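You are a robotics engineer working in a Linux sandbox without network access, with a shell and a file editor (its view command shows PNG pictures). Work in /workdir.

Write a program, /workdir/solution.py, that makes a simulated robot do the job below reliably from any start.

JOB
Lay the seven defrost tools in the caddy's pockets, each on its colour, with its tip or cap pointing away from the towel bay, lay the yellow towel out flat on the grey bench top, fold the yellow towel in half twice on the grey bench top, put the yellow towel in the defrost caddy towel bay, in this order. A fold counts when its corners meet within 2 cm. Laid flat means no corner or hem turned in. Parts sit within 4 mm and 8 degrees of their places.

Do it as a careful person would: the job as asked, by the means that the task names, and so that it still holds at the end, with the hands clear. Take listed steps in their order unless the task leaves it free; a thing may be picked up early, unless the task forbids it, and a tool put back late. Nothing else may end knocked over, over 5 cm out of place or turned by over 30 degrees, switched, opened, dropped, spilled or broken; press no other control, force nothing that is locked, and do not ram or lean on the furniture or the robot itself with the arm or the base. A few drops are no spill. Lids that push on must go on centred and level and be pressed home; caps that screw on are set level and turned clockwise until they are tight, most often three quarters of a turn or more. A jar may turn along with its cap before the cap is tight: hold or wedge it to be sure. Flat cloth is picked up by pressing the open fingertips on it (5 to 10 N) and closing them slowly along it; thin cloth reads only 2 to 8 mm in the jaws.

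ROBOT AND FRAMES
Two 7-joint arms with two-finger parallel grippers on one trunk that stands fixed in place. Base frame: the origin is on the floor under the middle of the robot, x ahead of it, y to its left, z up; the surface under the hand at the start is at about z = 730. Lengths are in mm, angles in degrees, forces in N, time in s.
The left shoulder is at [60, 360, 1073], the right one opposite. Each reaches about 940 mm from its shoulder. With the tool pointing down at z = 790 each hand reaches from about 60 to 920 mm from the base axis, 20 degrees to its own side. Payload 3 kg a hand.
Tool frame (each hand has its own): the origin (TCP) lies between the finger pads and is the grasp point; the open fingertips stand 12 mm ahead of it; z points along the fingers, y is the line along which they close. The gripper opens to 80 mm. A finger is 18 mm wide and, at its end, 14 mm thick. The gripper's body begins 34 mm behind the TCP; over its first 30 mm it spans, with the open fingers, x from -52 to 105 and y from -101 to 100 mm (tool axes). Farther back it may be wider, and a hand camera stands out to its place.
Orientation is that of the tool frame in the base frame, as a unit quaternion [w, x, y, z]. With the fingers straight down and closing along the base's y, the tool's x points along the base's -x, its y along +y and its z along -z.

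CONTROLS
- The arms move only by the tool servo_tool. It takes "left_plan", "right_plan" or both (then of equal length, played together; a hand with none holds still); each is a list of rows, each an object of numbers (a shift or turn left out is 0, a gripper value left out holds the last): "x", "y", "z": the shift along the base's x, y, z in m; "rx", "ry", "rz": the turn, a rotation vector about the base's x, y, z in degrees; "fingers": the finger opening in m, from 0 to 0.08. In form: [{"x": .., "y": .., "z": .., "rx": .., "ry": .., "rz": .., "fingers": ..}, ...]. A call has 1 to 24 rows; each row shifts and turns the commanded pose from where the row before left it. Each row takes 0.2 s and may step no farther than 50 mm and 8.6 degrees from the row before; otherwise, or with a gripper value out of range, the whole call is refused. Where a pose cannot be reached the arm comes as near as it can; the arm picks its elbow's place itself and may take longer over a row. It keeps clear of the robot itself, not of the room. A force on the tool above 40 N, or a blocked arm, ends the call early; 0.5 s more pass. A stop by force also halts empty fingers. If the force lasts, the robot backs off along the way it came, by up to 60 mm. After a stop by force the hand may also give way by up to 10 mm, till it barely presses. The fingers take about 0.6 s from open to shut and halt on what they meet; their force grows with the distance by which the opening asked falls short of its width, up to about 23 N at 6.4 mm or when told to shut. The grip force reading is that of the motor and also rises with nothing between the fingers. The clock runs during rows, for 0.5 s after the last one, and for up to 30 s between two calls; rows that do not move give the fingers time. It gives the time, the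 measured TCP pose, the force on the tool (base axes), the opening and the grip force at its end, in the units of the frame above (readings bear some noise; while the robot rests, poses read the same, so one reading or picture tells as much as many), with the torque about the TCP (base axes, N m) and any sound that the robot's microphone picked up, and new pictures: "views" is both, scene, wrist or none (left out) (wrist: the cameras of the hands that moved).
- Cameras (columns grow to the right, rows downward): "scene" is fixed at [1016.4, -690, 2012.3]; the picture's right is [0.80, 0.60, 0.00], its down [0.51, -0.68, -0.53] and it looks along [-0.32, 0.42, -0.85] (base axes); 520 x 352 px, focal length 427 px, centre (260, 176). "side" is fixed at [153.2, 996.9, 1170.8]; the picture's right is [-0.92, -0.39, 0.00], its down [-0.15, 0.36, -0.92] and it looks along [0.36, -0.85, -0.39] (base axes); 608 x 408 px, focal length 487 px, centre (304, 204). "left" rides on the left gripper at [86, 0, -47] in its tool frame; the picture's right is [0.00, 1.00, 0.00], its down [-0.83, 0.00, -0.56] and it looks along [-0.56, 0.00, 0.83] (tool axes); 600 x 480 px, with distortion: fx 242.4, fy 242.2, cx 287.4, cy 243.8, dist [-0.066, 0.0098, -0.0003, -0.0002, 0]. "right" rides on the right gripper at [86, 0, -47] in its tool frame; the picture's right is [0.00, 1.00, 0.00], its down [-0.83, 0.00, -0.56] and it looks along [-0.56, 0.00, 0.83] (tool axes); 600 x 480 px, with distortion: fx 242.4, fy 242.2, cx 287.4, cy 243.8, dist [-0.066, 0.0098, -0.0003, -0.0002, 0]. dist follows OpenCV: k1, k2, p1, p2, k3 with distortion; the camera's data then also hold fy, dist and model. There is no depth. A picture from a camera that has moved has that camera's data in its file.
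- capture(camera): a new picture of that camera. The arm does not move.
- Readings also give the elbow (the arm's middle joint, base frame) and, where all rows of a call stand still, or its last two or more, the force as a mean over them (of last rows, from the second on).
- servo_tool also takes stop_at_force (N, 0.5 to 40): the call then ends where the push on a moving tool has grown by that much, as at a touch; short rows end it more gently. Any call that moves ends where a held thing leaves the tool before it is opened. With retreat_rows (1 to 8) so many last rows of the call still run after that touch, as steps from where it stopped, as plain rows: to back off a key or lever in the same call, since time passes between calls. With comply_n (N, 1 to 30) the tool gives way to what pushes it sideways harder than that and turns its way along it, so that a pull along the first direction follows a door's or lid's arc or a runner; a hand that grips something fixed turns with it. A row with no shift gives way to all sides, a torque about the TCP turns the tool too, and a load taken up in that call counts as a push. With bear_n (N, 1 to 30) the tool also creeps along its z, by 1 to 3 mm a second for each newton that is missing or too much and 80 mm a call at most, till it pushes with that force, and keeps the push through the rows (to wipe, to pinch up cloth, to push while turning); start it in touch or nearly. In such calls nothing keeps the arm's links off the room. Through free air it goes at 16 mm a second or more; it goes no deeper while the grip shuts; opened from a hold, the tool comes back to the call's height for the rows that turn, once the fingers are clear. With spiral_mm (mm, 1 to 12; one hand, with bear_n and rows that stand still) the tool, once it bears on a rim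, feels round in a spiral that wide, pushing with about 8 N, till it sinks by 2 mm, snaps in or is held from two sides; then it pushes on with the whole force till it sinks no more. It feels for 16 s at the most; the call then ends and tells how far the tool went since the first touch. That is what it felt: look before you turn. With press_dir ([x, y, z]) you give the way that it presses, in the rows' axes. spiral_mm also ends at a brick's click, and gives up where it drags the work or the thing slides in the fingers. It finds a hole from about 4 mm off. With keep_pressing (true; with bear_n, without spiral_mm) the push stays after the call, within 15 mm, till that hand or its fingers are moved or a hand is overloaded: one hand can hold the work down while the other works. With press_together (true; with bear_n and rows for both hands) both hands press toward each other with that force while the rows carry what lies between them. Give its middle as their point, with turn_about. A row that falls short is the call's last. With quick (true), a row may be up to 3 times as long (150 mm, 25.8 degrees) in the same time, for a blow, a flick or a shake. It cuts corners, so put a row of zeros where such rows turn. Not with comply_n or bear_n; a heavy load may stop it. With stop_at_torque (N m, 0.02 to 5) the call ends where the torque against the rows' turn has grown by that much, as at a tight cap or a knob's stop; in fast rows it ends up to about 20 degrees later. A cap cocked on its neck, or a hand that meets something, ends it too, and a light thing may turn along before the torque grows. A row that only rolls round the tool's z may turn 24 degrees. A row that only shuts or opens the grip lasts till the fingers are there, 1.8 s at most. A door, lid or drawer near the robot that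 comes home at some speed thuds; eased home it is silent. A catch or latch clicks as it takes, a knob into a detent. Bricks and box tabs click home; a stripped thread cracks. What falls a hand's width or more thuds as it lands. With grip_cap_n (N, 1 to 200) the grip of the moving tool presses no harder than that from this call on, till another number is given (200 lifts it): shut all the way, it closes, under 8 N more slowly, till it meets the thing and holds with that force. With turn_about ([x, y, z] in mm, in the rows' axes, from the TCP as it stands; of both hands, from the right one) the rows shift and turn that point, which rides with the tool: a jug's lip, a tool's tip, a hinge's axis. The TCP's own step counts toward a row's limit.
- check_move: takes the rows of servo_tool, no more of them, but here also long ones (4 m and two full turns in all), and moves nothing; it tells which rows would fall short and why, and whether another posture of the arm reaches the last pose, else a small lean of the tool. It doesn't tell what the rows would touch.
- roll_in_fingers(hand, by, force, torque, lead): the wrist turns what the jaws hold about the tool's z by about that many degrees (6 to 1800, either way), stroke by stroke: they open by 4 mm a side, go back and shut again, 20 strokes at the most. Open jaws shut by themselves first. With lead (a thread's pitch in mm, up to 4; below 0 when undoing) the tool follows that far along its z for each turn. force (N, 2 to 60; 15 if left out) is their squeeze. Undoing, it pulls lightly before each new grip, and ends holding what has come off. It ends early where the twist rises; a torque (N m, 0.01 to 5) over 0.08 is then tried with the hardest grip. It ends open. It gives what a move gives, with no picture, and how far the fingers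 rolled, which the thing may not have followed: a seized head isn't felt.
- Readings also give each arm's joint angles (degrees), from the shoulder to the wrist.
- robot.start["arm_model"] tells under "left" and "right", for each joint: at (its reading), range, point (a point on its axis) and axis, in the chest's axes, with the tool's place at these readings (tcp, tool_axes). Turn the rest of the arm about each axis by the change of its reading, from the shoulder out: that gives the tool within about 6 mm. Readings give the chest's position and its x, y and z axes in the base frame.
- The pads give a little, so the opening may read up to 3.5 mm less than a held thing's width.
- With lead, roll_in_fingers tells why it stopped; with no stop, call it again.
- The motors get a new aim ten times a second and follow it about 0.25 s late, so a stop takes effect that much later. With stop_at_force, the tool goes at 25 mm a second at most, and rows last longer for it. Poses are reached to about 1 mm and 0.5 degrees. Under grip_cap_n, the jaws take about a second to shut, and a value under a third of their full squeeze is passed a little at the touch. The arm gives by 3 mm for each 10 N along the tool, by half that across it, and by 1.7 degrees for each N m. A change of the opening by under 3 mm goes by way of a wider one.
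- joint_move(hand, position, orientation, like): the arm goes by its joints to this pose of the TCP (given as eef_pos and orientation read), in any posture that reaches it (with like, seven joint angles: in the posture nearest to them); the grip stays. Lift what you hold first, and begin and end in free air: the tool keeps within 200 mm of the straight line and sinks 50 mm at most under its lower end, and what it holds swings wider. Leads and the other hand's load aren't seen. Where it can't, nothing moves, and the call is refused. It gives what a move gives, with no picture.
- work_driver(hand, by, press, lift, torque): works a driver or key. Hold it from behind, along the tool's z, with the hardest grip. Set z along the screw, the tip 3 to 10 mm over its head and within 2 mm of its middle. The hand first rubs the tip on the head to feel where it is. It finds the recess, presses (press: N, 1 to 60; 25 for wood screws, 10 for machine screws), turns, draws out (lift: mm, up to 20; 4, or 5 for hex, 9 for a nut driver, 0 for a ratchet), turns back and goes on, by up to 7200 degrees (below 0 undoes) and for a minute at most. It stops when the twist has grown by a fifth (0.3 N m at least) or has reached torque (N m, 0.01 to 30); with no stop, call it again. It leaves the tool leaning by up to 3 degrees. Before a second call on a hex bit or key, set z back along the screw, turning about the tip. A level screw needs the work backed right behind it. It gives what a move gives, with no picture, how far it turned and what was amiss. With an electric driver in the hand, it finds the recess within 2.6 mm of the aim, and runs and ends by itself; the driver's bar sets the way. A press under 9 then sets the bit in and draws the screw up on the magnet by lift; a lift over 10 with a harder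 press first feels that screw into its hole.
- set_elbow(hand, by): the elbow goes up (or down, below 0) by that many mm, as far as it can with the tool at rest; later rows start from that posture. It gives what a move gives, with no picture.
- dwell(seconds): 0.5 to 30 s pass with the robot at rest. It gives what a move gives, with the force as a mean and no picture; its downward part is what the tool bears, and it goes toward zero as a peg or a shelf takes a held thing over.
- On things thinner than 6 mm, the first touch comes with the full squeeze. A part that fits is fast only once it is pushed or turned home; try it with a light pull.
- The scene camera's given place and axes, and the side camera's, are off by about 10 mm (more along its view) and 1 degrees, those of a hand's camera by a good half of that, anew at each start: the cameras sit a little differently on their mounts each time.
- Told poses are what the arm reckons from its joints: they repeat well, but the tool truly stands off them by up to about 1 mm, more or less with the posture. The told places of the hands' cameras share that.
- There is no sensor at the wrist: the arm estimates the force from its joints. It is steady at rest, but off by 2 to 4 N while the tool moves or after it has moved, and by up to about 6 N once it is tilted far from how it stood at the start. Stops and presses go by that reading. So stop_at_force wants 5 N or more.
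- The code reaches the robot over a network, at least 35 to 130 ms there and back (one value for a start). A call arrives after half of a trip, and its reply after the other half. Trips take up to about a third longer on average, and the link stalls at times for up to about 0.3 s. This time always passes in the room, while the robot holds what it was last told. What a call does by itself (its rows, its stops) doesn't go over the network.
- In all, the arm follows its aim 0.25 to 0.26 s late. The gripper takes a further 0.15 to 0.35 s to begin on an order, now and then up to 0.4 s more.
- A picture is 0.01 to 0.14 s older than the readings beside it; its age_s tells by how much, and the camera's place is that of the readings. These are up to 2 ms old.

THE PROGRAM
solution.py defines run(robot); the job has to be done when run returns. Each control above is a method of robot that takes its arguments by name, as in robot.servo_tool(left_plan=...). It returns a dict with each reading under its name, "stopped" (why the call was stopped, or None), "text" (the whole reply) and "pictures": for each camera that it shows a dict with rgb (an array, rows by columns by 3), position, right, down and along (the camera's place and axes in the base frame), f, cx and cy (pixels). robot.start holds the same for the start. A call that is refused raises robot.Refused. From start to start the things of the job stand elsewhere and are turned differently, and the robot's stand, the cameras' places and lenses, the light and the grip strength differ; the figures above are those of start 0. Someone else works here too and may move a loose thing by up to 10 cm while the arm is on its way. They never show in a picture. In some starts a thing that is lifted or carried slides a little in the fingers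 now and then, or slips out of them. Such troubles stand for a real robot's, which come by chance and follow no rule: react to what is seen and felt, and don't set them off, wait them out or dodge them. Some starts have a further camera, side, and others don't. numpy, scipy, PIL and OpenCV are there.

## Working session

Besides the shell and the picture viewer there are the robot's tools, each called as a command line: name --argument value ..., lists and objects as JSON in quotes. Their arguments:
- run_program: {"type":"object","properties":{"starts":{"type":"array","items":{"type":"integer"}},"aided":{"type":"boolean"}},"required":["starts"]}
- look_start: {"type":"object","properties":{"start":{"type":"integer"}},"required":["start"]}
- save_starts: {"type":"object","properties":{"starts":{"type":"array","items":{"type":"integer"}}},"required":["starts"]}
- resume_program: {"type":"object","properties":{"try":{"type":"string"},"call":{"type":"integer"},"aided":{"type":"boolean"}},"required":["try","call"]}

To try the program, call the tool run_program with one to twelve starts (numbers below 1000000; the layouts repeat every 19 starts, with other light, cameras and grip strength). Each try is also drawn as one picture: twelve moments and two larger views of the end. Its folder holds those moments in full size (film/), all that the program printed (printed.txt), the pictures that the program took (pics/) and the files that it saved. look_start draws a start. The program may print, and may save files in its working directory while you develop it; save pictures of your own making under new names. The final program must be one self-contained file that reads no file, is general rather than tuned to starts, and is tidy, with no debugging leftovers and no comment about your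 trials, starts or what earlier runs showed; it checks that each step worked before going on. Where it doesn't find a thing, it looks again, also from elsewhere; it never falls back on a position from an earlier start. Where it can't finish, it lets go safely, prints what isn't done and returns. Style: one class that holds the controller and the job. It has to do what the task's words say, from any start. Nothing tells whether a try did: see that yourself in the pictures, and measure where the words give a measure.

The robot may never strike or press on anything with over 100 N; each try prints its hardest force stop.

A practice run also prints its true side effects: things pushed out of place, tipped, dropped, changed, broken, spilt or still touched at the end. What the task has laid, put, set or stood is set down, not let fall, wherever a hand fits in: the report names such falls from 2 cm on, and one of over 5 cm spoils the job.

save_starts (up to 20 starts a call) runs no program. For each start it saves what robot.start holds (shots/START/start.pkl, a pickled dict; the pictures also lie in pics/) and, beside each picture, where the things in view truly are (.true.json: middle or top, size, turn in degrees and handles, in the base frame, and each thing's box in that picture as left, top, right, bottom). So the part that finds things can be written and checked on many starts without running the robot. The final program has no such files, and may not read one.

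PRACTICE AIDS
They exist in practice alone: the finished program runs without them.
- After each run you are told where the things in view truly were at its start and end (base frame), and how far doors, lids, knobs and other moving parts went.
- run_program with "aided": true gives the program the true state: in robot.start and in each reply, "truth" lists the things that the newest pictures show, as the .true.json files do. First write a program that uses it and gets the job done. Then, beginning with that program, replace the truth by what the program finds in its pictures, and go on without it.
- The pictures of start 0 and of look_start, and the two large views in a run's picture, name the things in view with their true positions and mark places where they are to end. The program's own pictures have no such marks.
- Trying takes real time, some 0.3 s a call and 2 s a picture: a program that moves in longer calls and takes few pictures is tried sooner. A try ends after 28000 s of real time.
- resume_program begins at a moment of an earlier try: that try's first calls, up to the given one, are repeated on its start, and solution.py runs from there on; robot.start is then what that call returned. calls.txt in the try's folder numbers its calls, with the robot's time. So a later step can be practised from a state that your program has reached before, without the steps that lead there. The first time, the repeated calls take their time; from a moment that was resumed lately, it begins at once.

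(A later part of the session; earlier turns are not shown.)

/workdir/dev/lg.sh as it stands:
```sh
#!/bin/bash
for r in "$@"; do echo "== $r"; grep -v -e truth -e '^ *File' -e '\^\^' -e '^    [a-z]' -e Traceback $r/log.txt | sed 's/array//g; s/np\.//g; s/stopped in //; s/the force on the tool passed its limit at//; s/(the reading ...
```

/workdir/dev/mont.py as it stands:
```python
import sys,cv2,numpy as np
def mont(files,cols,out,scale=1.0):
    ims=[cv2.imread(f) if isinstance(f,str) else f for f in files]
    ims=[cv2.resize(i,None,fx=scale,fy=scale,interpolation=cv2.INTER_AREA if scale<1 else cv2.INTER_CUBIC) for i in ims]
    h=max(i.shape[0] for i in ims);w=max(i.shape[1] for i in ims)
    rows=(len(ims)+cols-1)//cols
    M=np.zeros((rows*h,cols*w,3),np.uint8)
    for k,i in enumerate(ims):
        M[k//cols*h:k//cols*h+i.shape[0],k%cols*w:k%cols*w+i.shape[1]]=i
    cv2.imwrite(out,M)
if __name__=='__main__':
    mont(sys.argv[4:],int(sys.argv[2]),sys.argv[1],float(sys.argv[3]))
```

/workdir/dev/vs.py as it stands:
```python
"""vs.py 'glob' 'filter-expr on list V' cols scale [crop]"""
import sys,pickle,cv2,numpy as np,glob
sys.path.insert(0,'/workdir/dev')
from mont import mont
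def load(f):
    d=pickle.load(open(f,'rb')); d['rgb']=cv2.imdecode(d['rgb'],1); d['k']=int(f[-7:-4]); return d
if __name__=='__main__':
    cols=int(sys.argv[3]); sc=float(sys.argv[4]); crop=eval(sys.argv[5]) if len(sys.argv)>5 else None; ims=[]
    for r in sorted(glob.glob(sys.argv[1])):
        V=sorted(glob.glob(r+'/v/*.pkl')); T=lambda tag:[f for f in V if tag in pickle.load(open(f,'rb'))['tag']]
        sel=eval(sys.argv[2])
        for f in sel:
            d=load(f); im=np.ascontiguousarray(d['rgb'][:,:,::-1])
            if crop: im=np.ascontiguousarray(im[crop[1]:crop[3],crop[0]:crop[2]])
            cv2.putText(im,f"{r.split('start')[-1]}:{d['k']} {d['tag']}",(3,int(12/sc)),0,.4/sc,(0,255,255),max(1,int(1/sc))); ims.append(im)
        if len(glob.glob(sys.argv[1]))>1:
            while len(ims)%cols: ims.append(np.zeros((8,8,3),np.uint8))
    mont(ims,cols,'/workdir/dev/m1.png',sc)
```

run_program --starts '[1,4,7,12,15,18]' --aided true

```text
start 1: the program ran to its end; ended at 310 s after 147 calls; force stops 0; side effects: defrost towel is still touched; picture: runs/017_start1/film.png
truly, at the start (base frame, mm): frost scraper middle [565.0, 415.0, 748.0], turned 0.0 degrees; seal brush middle [334.0, 398.0, 748.0], turned 21.0 degrees; de-icer spray middle [448.0, 415.0, 749.0], turned 0.0 degrees; drain bung middle [637.0, 568.0, 741.0], turned -31.0 degrees; door wedge middle [625.0, 370.0, 750.0], turned 0.0 degrees; probe thermometer middle [678.0, 415.0, 748.0], turned 0.0 degrees; seal wax stick middle [503.0, 530.0, 740.0], turned 100.0 degrees; yellow towel middle [694.0, -405.0, 755.0], its own corners [[593.0, -375.0, 739.0], [705.0, -418.0, 733.0], [794.0, -495.0, 733.0], [617.0, -382.0, 749.0]], 22% lying open; grey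 bench top top [725.0, -275.0, 730.0], turned -90.0 degrees; defrost caddy towel bay top [463.0, 170.0, 734.0], turned -90.0 degrees; defrost caddy middle [535.0, 170.0, 742.0], turned -90.0 degrees; tool board middle [535.0, 415.0, 734.0], turned -90.0 degrees; leaflet middle [883.0, 150.0, 863.0], turned -101.0 degrees
truly, at the end (base frame, mm): frost scraper middle [565.0, 415.0, 748.0], turned 0.0 degrees; seal brush middle [334.0, 398.0, 748.0], turned 21.0 degrees; de-icer spray middle [448.0, 415.0, 749.0], turned 0.0 degrees; drain bung middle [637.0, 568.0, 741.0], turned -31.0 degrees; door wedge middle [625.0, 370.0, 750.0], turned 0.0 degrees; probe thermometer middle [678.0, 415.0, 748.0], turned 0.0 degrees; seal wax stick middle [503.0, 530.0, 740.0], turned 100.0 degrees; yellow towel middle [472.0, 173.0, 754.0], its own corners [[421.0, 339.0, 742.0], [568.0, 45.0, 759.0], [570.0, 108.0, 768.0], [452.0, 93.0, 858.0]], 36% lying open; grey bench top top [725.0, -275.0, 730.0], turned -90.0 degrees; defrost caddy towel bay top [463.0, 170.0, 734.0], turned -90.0 degrees; defrost caddy middle [535.0, 170.0, 742.0], turned -90.0 degrees; tool board middle [535.0, 415.0, 734.0], turned -90.0 degrees; leaflet middle [883.0, 150.0, 863.0], turned -101.0 degrees
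and} hand did not get to its place")
job.Trouble: the right hand did not get to its place

start 4: the program ran to its end; ended at 317 s after 143 calls; force stops 0; side effects: none; picture: runs/017_start4/film.png
truly, at the start (base frame, mm): frost scraper middle [664.0, 406.0, 748.0], turned 1.0 degrees; seal brush middle [485.0, 459.0, 753.0], turned -88.0 degrees; de-icer spray middle [560.0, 580.0, 741.0], turned 36.0 degrees; drain bung middle [724.0, 447.0, 749.0], turned 1.0 degrees; door wedge middle [450.0, 406.0, 747.0], turned 141.0 degrees; probe thermometer middle [777.0, 408.0, 748.0], turned 1.0 degrees; seal wax stick middle [602.0, 405.0, 748.0], turned 1.0 degrees; yellow towel middle [850.0, -343.0, 758.0], its own corners [[813.0, -245.0, 736.0], [851.0, -368.0, 733.0], [877.0, -471.0, 734.0], [804.0, -284.0, 762.0]], 19% lying open; grey bench top top [825.0, -275.0, 730.0], turned -90.0 degrees; defrost caddy towel bay top [563.0, 170.0, 734.0], turned -90.0 degrees; defrost caddy middle [635.0, 170.0, 742.0], turned -90.0 degrees; tool board middle [634.0, 406.0, 734.0], turned -89.0 degrees
truly, at the end (base frame, mm): frost scraper middle [664.0, 406.0, 748.0], turned 1.0 degrees; seal brush middle [485.0, 459.0, 753.0], turned -88.0 degrees; de-icer spray middle [560.0, 580.0, 741.0], turned 36.0 degrees; drain bung middle [724.0, 447.0, 749.0], turned 1.0 degrees; door wedge middle [450.0, 406.0, 747.0], turned 141.0 degrees; probe thermometer middle [777.0, 408.0, 748.0], turned 1.0 degrees; seal wax stick middle [602.0, 405.0, 748.0], turned 1.0 degrees; yellow towel middle [586.0, 209.0, 752.0], its own corners [[540.0, 126.0, 772.0], [645.0, 281.0, 737.0], [552.0, 202.0, 737.0], [679.0, 311.0, 753.0]], 29% lying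 open; grey bench top top [825.0, -275.0, 730.0], turned -90.0 degrees; defrost caddy towel bay top [563.0, 170.0, 734.0], turned -90.0 degrees; defrost caddy middle [635.0, 170.0, 742.0], turned -90.0 degrees; tool board middle [634.0, 406.0, 734.0], turned -89.0 degrees

start 7: the program ran to its end; ended at 224 s after 103 calls; force stops 1, the hardest at 40 N; side effects: none; picture: runs/017_start7/film.png
truly, at the start (base frame, mm): frost scraper middle [521.0, 335.0, 748.0], turned -177.0 degrees; seal brush middle [393.0, 513.0, 745.0], turned -85.0 degrees; de-icer spray middle [594.0, 539.0, 741.0], turned -47.0 degrees; drain bung middle [289.0, 369.0, 745.0], turned 106.0 degrees; door wedge middle [336.0, 295.0, 750.0], turned -117.0 degrees; probe thermometer middle [628.0, 365.0, 748.0], turned 0.0 degrees; seal wax stick middle [404.0, 361.0, 748.0], turned -105.0 degrees; yellow towel middle [686.0, -401.0, 758.0], its own corners [[587.0, -367.0, 736.0], [700.0, -411.0, 733.0], [789.0, -485.0, 733.0], [613.0, -383.0, 753.0]], 21% lying open; grey bench top top [675.0, -325.0, 730.0], turned -90.0 degrees; defrost caddy towel bay top [413.0, 120.0, 734.0], turned -90.0 degrees; defrost caddy middle [485.0, 120.0, 742.0], turned -90.0 degrees; tool board middle [485.0, 365.0, 734.0], turned -90.0 degrees; leaflet middle [833.0, 93.0, 863.0], turned -101.0 degrees
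truly, at the end (base frame, mm): frost scraper middle [521.0, 335.0, 748.0], turned -177.0 degrees; seal brush middle [393.0, 513.0, 745.0], turned -85.0 degrees; de-icer spray middle [594.0, 539.0, 741.0], turned -47.0 degrees; drain bung middle [289.0, 369.0, 745.0], turned 106.0 degrees; door wedge middle [336.0, 295.0, 750.0], turned -117.0 degrees; probe thermometer middle [628.0, 365.0, 748.0], turned 0.0 degrees; seal wax stick middle [404.0, 361.0, 748.0], turned -105.0 degrees; yellow towel middle [458.0, -306.0, 733.0], its own corners [[602.0, -503.0, 738.0], [604.0, -106.0, 734.0], [310.0, -110.0, 737.0], [311.0, -502.0, 733.0]], 100% lying open; grey bench top top [675.0, -325.0, 730.0], turned -90.0 degrees; defrost caddy towel bay top [413.0, 120.0, 734.0], turned -90.0 degrees; defrost caddy middle [485.0, 120.0, 742.0], turned -90.0 degrees
and} hand did not get to its place")
job.Trouble: the right hand did not get to its place

start 12: the program ran to its end; ended at 414 s after 190 calls; force stops 0; side effects: none; picture: runs/017_start12/film.png
truly, at the start (base frame, mm): frost scraper middle [515.0, 365.0, 748.0], turned 0.0 degrees; seal brush middle [305.0, 377.0, 752.0], turned -54.0 degrees; de-icer spray middle [398.0, 365.0, 749.0], turned 0.0 degrees; drain bung middle [624.0, 488.0, 741.0], turned -102.0 degrees; door wedge middle [463.0, 488.0, 742.0], turned -19.0 degrees; probe thermometer middle [628.0, 365.0, 748.0], turned 0.0 degrees; seal wax stick middle [564.0, 315.0, 748.0], turned -4.0 degrees; yellow towel middle [619.0, -425.0, 756.0], its own corners [[542.0, -353.0, 736.0], [623.0, -442.0, 733.0], [680.0, -541.0, 733.0], [560.0, -383.0, 758.0]], 21% lying open; grey bench top top [675.0, -325.0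, 730.0], turned -90.0 degrees; defrost caddy towel bay top [413.0, 120.0, 734.0], turned -90.0 degrees; defrost caddy middle [485.0, 120.0, 742.0], turned -90.0 degrees; leaflet middle [826.0, 127.0, 863.0], turned -82.0 degrees; tool board middle [485.0, 365.0, 734.0], turned -90.0 degrees
truly, at the end (base frame, mm): frost scraper middle [515.0, 365.0, 748.0], turned 0.0 degrees; seal brush middle [305.0, 377.0, 752.0], turned -54.0 degrees; de-icer spray middle [398.0, 365.0, 749.0], turned 0.0 degrees; drain bung middle [624.0, 488.0, 741.0], turned -102.0 degrees; door wedge middle [463.0, 488.0, 742.0], turned -19.0 degrees; probe thermometer middle [628.0, 365.0, 748.0], turned 0.0 degrees; seal wax stick middle [564.0, 315.0, 748.0], turned -4.0 degrees; yellow towel middle [459.0, -305.0, 733.0], its own corners [[603.0, -107.0, 737.0], [605.0, -504.0, 733.0], [310.0, -501.0, 733.0], [310.0, -112.0, 733.0]], 99% lying open; grey bench top top [675.0, -325.0, 730.0], turned -90.0 degrees; defrost caddy towel bay top [413.0, 120.0, 734.0], turned -90.0 degrees; defrost caddy middle [485.0, 120.0, 742.0], turned -90.0 degrees
and} hand did not get to its place")
job.Trouble: the right hand did not get to its place

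start 15: the program ran to its end; ended at 300 s after 136 calls; force stops 0; side effects: none; picture: runs/017_start15/film.png
truly, at the start (base frame, mm): frost scraper middle [665.0, 415.0, 748.0], turned -4.0 degrees; seal brush middle [496.0, 427.0, 753.0], turned -4.0 degrees; de-icer spray middle [450.0, 423.0, 745.0], turned 173.0 degrees; drain bung middle [599.0, 434.0, 749.0], turned -13.0 degrees; door wedge middle [721.0, 366.0, 750.0], turned -4.0 degrees; probe thermometer middle [661.0, 585.0, 740.0], turned 119.0 degrees; seal wax stick middle [793.0, 517.0, 744.0], turned 177.0 degrees; yellow towel middle [785.0, -393.0, 758.0], its own corners [[714.0, -317.0, 736.0], [793.0, -416.0, 733.0], [859.0, -498.0, 733.0], [722.0, -353.0, 762.0]], 19% lying open; grey bench top top [825.0, -275.0, 730.0], turned -90.0 degrees; defrost caddy towel bay top [563.0, 170.0, 734.0], turned -90.0 degrees; tool board middle [635.0, 417.0, 734.0], turned -94.0 degrees; defrost caddy middle [635.0, 170.0, 742.0], turned -90.0 degrees
truly, at the end (base frame, mm): frost scraper middle [665.0, 415.0, 748.0], turned -4.0 degrees; seal brush middle [496.0, 427.0, 753.0], turned -4.0 degrees; de-icer spray middle [450.0, 423.0, 745.0], turned 173.0 degrees; drain bung middle [599.0, 434.0, 749.0], turned -13.0 degrees; door wedge middle [721.0, 366.0, 750.0], turned -4.0 degrees; probe thermometer middle [661.0, 585.0, 740.0], turned 119.0 degrees; seal wax stick middle [793.0, 517.0, 744.0], turned 177.0 degrees; yellow towel middle [560.0, 140.0, 747.0], its own corners [[630.0, 248.0, 737.0], [646.0, 208.0, 738.0], [602.0, 242.0, 737.0], [618.0, 235.0, 753.0]], 26% lying open; grey bench top top [825.0, -275.0, 730.0], turned -90.0 degrees; defrost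 caddy towel bay top [563.0, 169.0, 734.0], turned -90.0 degrees; defrost caddy middle [635.0, 169.0, 742.0], turned -90.0 degrees; tool board middle [635.0, 417.0, 734.0], turned -94.0 degrees; leaflet middle [965.0, 126.0, 863.0], turned -94.0 degrees

start 18: the program ran to its end; ended at 322 s after 142 calls; force stops 0; side effects: defrost towel is still touched; picture: runs/017_start18/film.png
truly, at the start (base frame, mm): frost scraper middle [649.0, 404.0, 748.0], turned 73.0 degrees; seal brush middle [331.0, 458.0, 745.0], turned -2.0 degrees; de-icer spray middle [413.0, 455.0, 749.0], turned -141.0 degrees; drain bung middle [659.0, 499.0, 749.0], turned 27.0 degrees; door wedge middle [583.0, 582.0, 742.0], turned -105.0 degrees; probe thermometer middle [412.0, 618.0, 740.0], turned -76.0 degrees; seal wax stick middle [503.0, 465.0, 748.0], turned 0.0 degrees; yellow towel middle [718.0, -285.0, 758.0], its own corners [[677.0, -190.0, 736.0], [720.0, -312.0, 733.0], [732.0, -424.0, 733.0], [674.0, -233.0, 758.0]], 20% lying open; grey bench top top [725.0, -225.0, 730.0], turned -90.0 degrees; defrost caddy towel bay top [463.0, 220.0, 734.0], turned -90.0 degrees; defrost caddy middle [535.0, 220.0, 742.0], turned -90.0 degrees; tool board middle [535.0, 465.0, 734.0], turned -90.0 degrees; leaflet middle [895.0, 169.0, 863.0], turned -103.0 degrees
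truly, at the end (base frame, mm): frost scraper middle [649.0, 404.0, 748.0], turned 73.0 degrees; seal brush middle [331.0, 458.0, 745.0], turned -2.0 degrees; de-icer spray middle [413.0, 455.0, 749.0], turned -141.0 degrees; drain bung middle [659.0, 499.0, 749.0], turned 27.0 degrees; door wedge middle [583.0, 582.0, 742.0], turned -105.0 degrees; probe thermometer middle [412.0, 618.0, 740.0], turned -76.0 degrees; seal wax stick middle [503.0, 465.0, 748.0], turned 0.0 degrees; yellow towel middle [481.0, 138.0, 792.0], its own corners [[558.0, 199.0, 754.0], [540.0, 157.0, 742.0], [539.0, 170.0, 737.0], [544.0, 183.0, 751.0]], 14% lying open; grey bench top top [725.0, -225.0, 730.0], turned -90.0 degrees; defrost caddy towel bay top [463.0, 220.0, 734.0], turned -90.0 degrees; defrost caddy middle [535.0, 220.0, 742.0], turned -90.0 degrees; tool board middle [535.0, 465.0, 734.0], turned -90.0 degrees; leaflet middle [895.0, 169.0, 863.0], turned -103.0 degrees
and} hand did not get to its place")
job.Trouble: the right hand did not get to its place
```

```bash
cd /workdir; W=200 dev/lg.sh runs/017_* | grep -v pinch | cut -c1-200; python3 dev/vs.py 'runs/017_*' "T('towel')[-6:]" 6 0.5
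```

```text
== runs/017_start1
[11 c25 t40 r79] CAL [534.93, 169.95, 0.04] {'left': [2.52, 0.83, -6.42, -0.44, 0.16, -0.18], 'right': [-3.08, 1.15, 8.82, -0.27, -0.12, 0.46]}
true caddy 535.0 170.0
[12 c27 t0 r87] towel area 0.20 [249.4 136.9] fault 45 [([673, -493], 116, ''), ([751, -516], 107, ''), ([786, -495], 112, ''), ([790, -416], 54, ''), ([772, -404], 79, 'S'), ([646, -283], 82, 'S'), (
[12 c27 t0 r87] DRAW [ 646.4 -283.1]
[13 c41 t0 r235] towel area 0.36 [426.5 144.8] fault 60 [([434, -399], 107, ''), ([578, -461], 62, ''), ([570, -156], 125, ''), ([497, -34], 89, 'S')]
[13 c41 t0 r235] DRAW [ 578.4 -461.2]
[14 c55 t0 r368] towel area 0.39 [470.4 147. ] fault 67 [([411, -498], 89, 'S'), ([563, -431], 120, ''), ([577, -122], 119, ''), ([488, -36], 59, ''), ([434, -194], 88, 'S')]
[14 c55 t0 r368] SPREAD [([500.6, -66.9]), ([ 437.9, -479.2])] (420.0, 240.0, 270.0, float64(584.9304815653046), 46.0)
[15 c78 t0 r578] towel area 0.54 [474.8 251.2] fault 156 [([399, -356], 91, 'S'), ([603, -540], 49, ''), ([614, -61], 83, 'S'), ([371, -224], 91, 'S')]
[15 c78 t0 r578] TURN [ 371.2 -224.7] (([615., -62.]), ([ 603. , -540.5]))
 STOP 85 row 3 (right hand): the held thing left the tool
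[16 c96 t0 r701] towel area 0.77 [394.6 261.5] fault 38 [([426, -347], 90, 'S'), ([594, -489], 92, 'S'), ([861, -210], 123, ''), ([689, -55], 91, 'S')]
[16 c96 t0 r701] SPREAD [([681.2, -85.5]), ([ 455.6, -336.5])] (342.0, 280.0, float64(704.9304815653046), float64(384.9304815653046), 44.0)
[17 c111 t0 r845] towel area 0.97 [397.1 298.7] fault 8 [([354, -453], 81, 'S'), ([647, -452], 94, 'S'), ([652, -61], 92, 'S'), ([357, -57], 86, 'S')]
[17 c111 t0 r845] FLAT
[17 c112 t237 r850] FOLD {'left': ([371.2, -86.1]), 'right': ([ 368.8, -425.2])} {'left': ([636.1, -89.7]), 'right': ([ 631.5, -424.5])}
[18 c125 t0 r949] towel area 0.49 [405.6 157.6] fault 13 [([496, -462], 77, 'S'), ([646, -455], 90, 'S'), ([663, -69], 106, ''), ([505, -53], 82, 'S')]
[18 c125 t0 r949] FOLD {'right': ([ 572.1, -444.8])} {'right': ([583.9, -77.7])}
[19 c137 t0 r1037] towel area 0.26 [249. 154.1] fault 45 [([502, -250], 104, ''), ([639, -305], 93, 'S'), ([656, -272], 126, ''), ([647, -53], 105, ''), ([509, -75], 80, 'S')]
[19 c137 t0 r1037] FOLDED
 FAIL right want [463. 77.9 766. ] at [465.5 93.3 860.3] [2.8, 36.5, 46.1, 116.3, -40.2, 38.1, 73.6] [290.9, -289.0, 1293.2]
 []
 for hand, path in paths.items()}, step=step, tolerance=40.0, **options)
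job.Trouble: the right hand did not get to its place

== runs/017_start12
[11 c25 t38 r78] CAL [485.77, 120.26, -0.29] {'left': [-1.56, 3.34, 3.18, -0.43, -0.35, 0.32], 'right': [-2.61, -6.45, 2.98, 0.45, 0.08, -0.12]}
true caddy 485.0 120.0
[12 c27 t0 r87] towel area 0.20 [250.1 137.4] fault 51 [([560, -497], 118, ''), ([631, -547], 120, ''), ([672, -541], 102, 'S'), ([698, -472], 121, ''), ([604, -296], 77, 'S'), ([540, -356], 96, 'S')]
[12 c27 t0 r87] DRAW [ 604.4 -296.5]
[13 c41 t0 r249] towel area 0.40 [432.5 145.3] fault 64 [([419, -514], 128, ''), ([502, -487], 139, ''), ([532, -457], 119, ''), ([563, -162], 88, 'S'), ([476, -85], 111, ''), ([430, -92], 103, ''), (
[13 c41 t0 r249] DRAW [ 385.5 -505.7]
[14 c54 t0 r366] towel area 0.47 [458.3 208.4] fault 86 [([391, -466], 95, 'S'), ([563, -543], 90, 'S'), ([492, -85], 84, ''), ([454, -123], 134, ''), ([381, -276], 89, 'S')]
[14 c54 t0 r366] SPREAD [([ 484.1, -117.1]), ([ 550.7, -512.7])] (420.0, 240.0, 270.0, 570.0, 46.0)
 STOP 62 row 3 (right hand): the held thing left the tool
[15 c75 t0 r596] towel area 0.45 [477.2 188.2] fault 130 [([413, -466], 95, 'S'), ([588, -583], 85, 'S'), ([569, -104], 58, ''), ([430, -247], 90, 'S')]
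[15 c75 t0 r596] SPREAD [([ 575.1, -137.3]), ([ 577. , -552.7])] (420.0, 240.0, 270.0, 570.0, 46.0)
 STOP 83 row 3 (right hand): the held thing left the tool
[16 c97 t0 r814] towel area 0.55 [429.2 278.4] fault 170 [([578, -591], 78, 'S'), ([585, -113], 73, ''), ([433, -257], 96, 'S'), ([350, -425], 90, 'S')]
[16 c97 t0 r814] TURN [ 350.1 -425.7] (([ 585.1, -113.5]), ([ 578.4, -591.6]))
 STOP 104 row 3 (right hand): the held thing left the tool
[17 c116 t0 r933] towel area 0.53 [391.2 291.1] fault 188 [([615, -581], 83, 'S'), ([863, -427], 90, 'S'), ([615, -124], 66, '')]
[17 c116 t0 r933] DRAW [ 615.6 -581.3]
 STOP 122 row 3 (right hand): the held thing left the tool
[18 c137 t0 r1122] towel area 0.48 [477.1 185.9] fault 105 [([480, -577], 91, 'S'), ([578, -505], 115, ''), ([480, -94], 79, '')]
[18 c137 t0 r1122] SPREAD [([ 477.2, -126.8]), ([ 486.4, -545.4])] (420.0, 240.0, 270.0, 570.0, 46.0)
[19 c159 t0 r1294] towel area 0.55 [480.7 245.2] fault 151 [([365, -404], 92, 'S'), ([574, -584], 42, ''), ([581, -104], 80, ''), ([341, -272], 91, 'S')]
[19 c159 t0 r1294] TURN [ 341.6 -272.9] (([ 581.2, -104.7]), ([ 574.2, -584.6]))
[20 c171 t0 r1359] towel area 0.97 [402.2 301.4] fault 12 [([373, -395], 93, 'S'), ([600, -587], 88, 'S'), ([858, -285], 83, 'S'), ([636, -97], 91, 'S')]
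[20 c171 t0 r1359] SPREAD [([ 628.2, -128.1]), ([ 402.4, -383.4])] (342.0, 280.0, float64(655.7732060903081), float64(335.7732060903081), 44.0)
[21 c187 t0 r1466] towel area 0.98 [400. 300.9] fault 7 [([306, -503], 87, 'S'), ([601, -505], 90, 'S'), ([602, -105], 93, 'S'), ([309, -104], 89, 'S')]
[21 c187 t0 r1466] FLAT
[21 c188 t408 r1470] FOLD {'left': ([ 323.2, -132.2]), 'right': ([ 320.7, -475.5])} {'left': ([ 586.1, -133.3]), 'right': ([ 585.5, -476.9])}
 FAIL right want [ 320.7 -475.5 789. ] at [ 321. -475.7 813.2] [42.6, -4.9, -77.2, 173.7, -33.8, 8.9, -90.5] [108.2, -425.0, 1389.1]
 ["right hand out of reach, approached as far as the arm can: row 3 (row 3: the arm would meet the robot's body; short by 24.0 mm and 0.0 degrees)"]
 width, layers, newtons)
job.Trouble: the right hand did not get to its place

== runs/017_start15
[11 c25 t38 r80] CAL [635.72, 170.6, 0.06] {'left': [3.01, 0.62, 7.96, -0.53, -0.18, -0.75], 'right': [0.88, -3.98, 2.85, -0.11, -0.65, -0.2]}
true caddy 635.0 170.0
[12 c27 t0 r88] towel area 0.19 [231.1 149.3] fault 53 [([731, -462], 112, ''), ([788, -485], 104, ''), ([822, -494], 86, ''), ([857, -494], 85, ''), ([874, -421], 56, ''), ([874, -387], 86, ''), ([78
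[12 c27 t0 r88] DRAW [ 786.3 -267.1]
[13 c41 t0 r269] towel area 0.38 [419.6 172.4] fault 58 [([515, -455], 105, ''), ([661, -430], 86, 'S'), ([673, -221], 124, ''), ([596, -29], 66, ''), ([528, -70], 88, ''), ([485, -419], 96, 'S')]
[13 c41 t0 r269] DRAW [ 661.6 -430.6]
[14 c55 t0 r393] towel area 0.48 [456.9 202.1] fault 85 [([488, -422], 83, 'S'), ([649, -494], 88, 'S'), ([655, -48], 105, ''), ([600, -23], 70, ''), ([513, -208], 91, 'S')]
[14 c55 t0 r393] SPREAD [([613. , -54.2]), ([ 637.6, -463.8])] (420.0, 240.0, float64(330.7174040135344), float64(685.7174040135344), 46.0)
[15 c70 t0 r554] towel area 0.48 [472.8 224.1] fault 133 [([483, -400], 80, ''), ([704, -532], 36, ''), ([705, -60], 54, ''), ([525, -191], 91, 'S')]
[15 c70 t0 r554] TURN [ 484.2 -395.3] (([705. , -60.5]), ([ 704.1, -532.2]))
[16 c81 t0 r658] towel area 0.82 [406.9 272.5] fault 40 [([768, -543], 93, 'S'), ([991, -410], 80, 'S'), ([741, -88], 85, 'S'), ([547, -211], 92, 'S')]
[16 c81 t0 r658] SPREAD [([ 574.8, -227.4]), ([ 764.6, -512.5])] (342.0, 280.0, float64(805.7174040135344), float64(485.7174040135344), 44.0)
[17 c96 t0 r794] towel area 0.98 [400.5 299.2] fault 7 [([462, -455], 86, 'S'), ([753, -452], 94, 'S'), ([755, -56], 93, 'S'), ([458, -55], 86, 'S')]
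[17 c96 t0 r794] FLAT
[17 c97 t220 r800] FOLD {'left': ([472.6, -83.8]), 'right': ([ 475.7, -427.8])} {'left': ([738.9, -84.5]), 'right': ([ 737.7, -425.1])}
[18 c110 t0 r921] towel area 0.51 [397.4 163.6] fault 10 [([612, -458], 84, 'S'), ([772, -444], 97, 'S'), ([743, -58], 98, 'S'), ([579, -65], 82, 'S')]
[18 c110 t0 r921] FOLD {'right': ([ 690.9, -437.3])} {'right': ([662.7, -77.9])}
[19 c123 t0 r1021] towel area 0.26 [210.9 161.4] fault 15 [([600, -247], 90, 'S'), ([748, -232], 110, ''), ([735, -32], 92, 'S'), ([585, -37], 76, '')]
[19 c123 t0 r1021] FOLDED
[20 c136 t0 r1156] towel area 0.25 [205.3 158.5] fault 14 [([493, 40], 83, 'S'), ([648, 52], 104, ''), ([627, 247], 98, 'S'), ([486, 239], 91, 'S')]
== runs/017_start18
[11 c25 t40 r74] CAL [536.44, 220.77, 0.29] {'left': [2.28, -2.23, -1.87, -0.09, 0.24, -0.59], 'right': [2.07, 3.99, -3.99, -0.53, 0.41, -0.18]}
true caddy 535.0 220.0
[12 c27 t0 r84] towel area 0.20 [263.8 142.2] fault 60 [([646, -340], 112, ''), ([717, -423], 53, ''), ([747, -156], 79, 'S'), ([678, -191], 101, '')]
[12 c27 t0 r84] DRAW [ 747.1 -156.6]
[13 c42 t0 r260] towel area 0.34 [421.4 157.5] fault 53 [([433, -416], 92, 'S'), ([575, -381], 89, 'S'), ([526, -23], 137, ''), ([490, 18], 55, ''), ([445, -16], 101, ''), ([438, -128], 118, ''), ([41
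[13 c42 t0 r260] DRAW [ 434. -416.3]
[14 c56 t0 r420] towel area 0.53 [473.1 182.8] fault 79 [([517, -468], 88, 'S'), ([611, -408], 117, ''), ([534, 20], 70, ''), ([435, -56], 122, '')]
[14 c56 t0 r420] SPREAD [([523., -10.]), ([ 524.5, -436.2])] (426.19705646599294, 240.0, 270.0, float64(586.4413416455078), 46.0)
 STOP 64 row 3 (right hand): the held thing left the tool
[15 c78 t0 r638] towel area 0.55 [485.6 231. ] fault 140 [([597, -491], 42, ''), ([619, -15], 95, 'S'), ([589, 0], 85, 'S'), ([402, -158], 94, 'S'), ([370, -330], 89, 'S')]
[15 c78 t0 r638] TURN [ 402.6 -158.6] (([589.6, 0.8]), ([ 597. , -491.6]))
[16 c89 t0 r720] towel area 0.98 [400.9 304.1] fault 13 [([363, -337], 90, 'S'), ([615, -491], 89, 'S'), ([819, -149], 93, 'S'), ([573, 0], 91, 'S')]
[16 c89 t0 r720] SPREAD [([570.4, -30.6]), ([ 390.1, -320.7])] (342.0, 280.0, float64(706.4413416455078), float64(386.4413416455078), 44.0)
 elbow right [58.9, -507.8, 1363.9] [74.1, -390.0, 1397.9]
[17 c105 t0 r900] towel area 0.99 [402.6 303.2] fault 9 [([362, -405], 82, 'S'), ([657, -402], 93, 'S'), ([654, -2], 92, 'S'), ([359, -6], 84, 'S')]
[17 c105 t0 r900] FLAT
[17 c106 t246 r904] FOLD {'left': ([373.2, -33.9]), 'right': ([ 376. , -377.5])} {'left': ([639. , -30.3]), 'right': ([ 641.3, -374.8])}
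[18 c120 t0 r1026] towel area 0.52 [408.2 163.6] fault 13 [([512, -409], 83, 'S'), ([675, -393], 97, 'S'), ([667, -7], 100, 'S'), ([507, 1], 84, 'S')]
[18 c120 t0 r1026] FOLD {'right': ([ 593.9, -387.1])} {'right': ([587.8, -18.8])}
[19 c132 t0 r1122] towel area 0.27 [216.3 161.7] fault 14 [([506, -184], 91, 'S'), ([658, -189], 102, ''), ([663, 19], 91, 'S'), ([508, 24], 75, '')]
[19 c132 t0 r1122] FOLDED
 FAIL right want [464.9 128.4 766. ] at [478.6 131.4 867.6] [32.8, 29.5, 16.4, 115.1, -11.2, 24.9, 55.9] [236.0, -218.9, 1309.0]
 []
 for hand, path in paths.items()}, step=step, tolerance=40.0, **options)
job.Trouble: the right hand did not get to its place

== runs/017_start4
[11 c25 t38 r79] CAL [636.5, 171.02, 0.04] {'left': [1.04, 0.02, -1.48, 0.09, 0.8, 0.14], 'right': [3.64, 2.28, -3.0, -0.07, -0.02, -0.16]}
true caddy 635.0 170.0
[12 c27 t0 r88] towel area 0.22 [240.4 162.2] fault 61 [([886, -462], 103, ''), ([893, -218], 80, 'S'), ([814, -247], 82, 'S'), ([778, -387], 114, '')]
[12 c27 t0 r88] DRAW [ 814.2 -247.6]
 STOP 30 row 4 (right hand): the force on the tool changed by as much as was asked
[13 c42 t0 r264] towel area 0.52 [414.9 254. ] fault 135 [([460, -395], 89, 'S'), ([590, -456], 122, ''), ([722, -401], 97, 'S'), ([667, -52], 89, 'S'), ([593, -31], 127, ''), ([548, -52], 110, '')]
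[13 c42 t0 r264] DRAW [ 722.9 -401.7]
[14 c56 t0 r385] towel area 0.52 [488.8 182.7] fault 88 [([590, -526], 87, 'S'), ([604, -27], 78, 'S'), ([501, -463], 103, '')]
[14 c56 t0 r385] SPREAD [([609.2, -59.7]), ([ 586.7, -493.7])] (428.0, 240.0, float64(331.4978327717672), float64(686.4978327717672), 46.0)
 STOP 64 row 3 (right hand): the held thing left the tool
[15 c77 t0 r586] towel area 0.53 [482.6 219.2] fault 133 [([692, -542], 53, ''), ([705, -60], 44, ''), ([480, -229], 94, 'S')]
[15 c77 t0 r586] TURN [ 492. -364.1] (([705. , -60.5]), ([ 692.7, -542.1]))
[16 c88 t0 r687] towel area 0.82 [397.8 262.2] fault 19 [([737, -556], 87, 'S'), ([934, -402], 99, 'S'), ([687, -97], 88, 'S'), ([497, -241], 94, 'S')]
[16 c88 t0 r687] SPREAD [([ 525.8, -254.9]), ([ 732. , -525.7])] (342.0, 280.0, float64(806.4978327717672), float64(486.4978327717672), 44.0)
[17 c104 t0 r847] towel area 0.98 [401.5 300. ] fault 10 [([463, -454], 84, 'S'), ([755, -451], 94, 'S'), ([754, -52], 90, 'S'), ([461, -55], 92, 'S')]
[17 c104 t0 r847] FLAT
[17 c105 t234 r852] FOLD {'left': ([475.9, -83.2]), 'right': ([ 477. , -425.9])} {'left': ([739. , -80.7]), 'right': ([ 739.4, -423.2])}
[18 c118 t0 r981] towel area 0.51 [401.4 163.1] fault 10 [([612, -457], 80, 'S'), ([773, -441], 101, 'S'), ([739, -53], 100, 'S'), ([579, -63], 82, 'S')]
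[18 c118 t0 r981] FOLD {'right': ([ 691.6, -435.9])} {'right': ([660.9, -74.7])}
[19 c130 t0 r1095] towel area 0.27 [246. 157.2] fault 39 [([609, -254], 116, ''), ([747, -281], 84, ''), ([750, -227], 64, ''), ([728, -36], 97, 'S'), ([652, -47], 124, ''), ([589, -79], 86, 'S')]
[19 c130 t0 r1095] FOLDED
[20 c143 t0 r1228] towel area 0.28 [287.5 184. ] fault 98 [([626, 38], 77, ''), ([664, 324], 82, 'S'), ([481, 272], 91, '')]
== runs/017_start7
[11 c25 t37 r80] CAL [484.99, 120.29, 0.09] {'left': [2.34, -1.5, -6.26, -0.62, 0.59, -0.18], 'right': [-0.43, 4.83, -2.0, 0.36, 0.21, -0.21]}
true caddy 485.0 120.0
[12 c27 t0 r89] towel area 0.19 [248.6 131.7] fault 48 [([669, -491], 109, ''), ([751, -509], 107, ''), ([782, -486], 105, ''), ([781, -416], 114, ''), ([632, -283], 81, 'S'), ([589, -370], 91, 'S')]
[12 c27 t0 r89] DRAW [ 632.8 -283.3]
[13 c41 t0 r237] towel area 0.40 [432.6 162.2] fault 65 [([413, -446], 107, ''), ([574, -504], 77, ''), ([476, -78], 94, 'S')]
[13 c41 t0 r237] DRAW [ 574.8 -504.2]
[14 c55 t0 r352] towel area 0.40 [484.4 157.2] fault 106 [([385, -566], 88, 'S'), ([536, -487], 111, ''), ([464, -87], 48, '')]
[14 c55 t0 r352] SPREAD [([ 478.5, -117.6]), ([ 399. , -536.1])] (425.89922053072814, 240.0, 270.0, 570.0, 46.0)
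 STOP 63 row 1 (left hand): 40 N 
[15 c72 t0 r496] towel area 0.57 [478.3 255.5] fault 166 [([586, -593], 89, 'S'), ([600, -112], 88, ''), ([418, -275], 104, ''), ([357, -422], 92, 'S')]
[15 c72 t0 r496] TURN [ 357.7 -422.1] (([ 601., -112.]), ([ 586.5, -593.3]))
[16 c83 t0 r588] towel area 0.95 [396.3 299.8] fault 9 [([641, -599], 83, 'S'), ([879, -429], 81, 'S'), ([654, -106], 87, 'S'), ([411, -279], 90, 'S')]
[16 c83 t0 r588] SPREAD [([ 439.3, -294. ]), ([ 636.1, -568.8])] (342.0, 280.0, float64(654.9896194203096), float64(334.9896194203096), 44.0)
 elbow left [-35.1, 589.1, 1286.1] [-39.9, 437.9, 1373.9]
[17 c100 t0 r741] towel area 0.97 [399.6 299.1] fault 7 [([310, -503], 86, 'S'), ([604, -503], 90, 'S'), ([604, -103], 87, 'S'), ([307, -104], 83, 'S')]
[17 c100 t0 r741] FLAT
[17 c101 t218 r745] FOLD {'left': ([ 322. , -132.9]), 'right': ([ 324.6, -475.5])} {'left': ([ 588.5, -131.9]), 'right': ([ 588.5, -475.5])}
 FAIL right want [ 324.6 -475.5 789. ] at [ 324.4 -475.5 812.7] [44.1, -3.9, -76.6, 173.7, -28.3, 8.1, -94.7] [113.9, -419.1, 1390.0]
 ["right hand out of reach, approached as far as the arm can: row 3 (row 3: the arm would meet the robot's body; short by 24.0 mm and 0.0 degrees)"]
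 width, layers, newtons)
job.Trouble: the right hand did not get to its place
```

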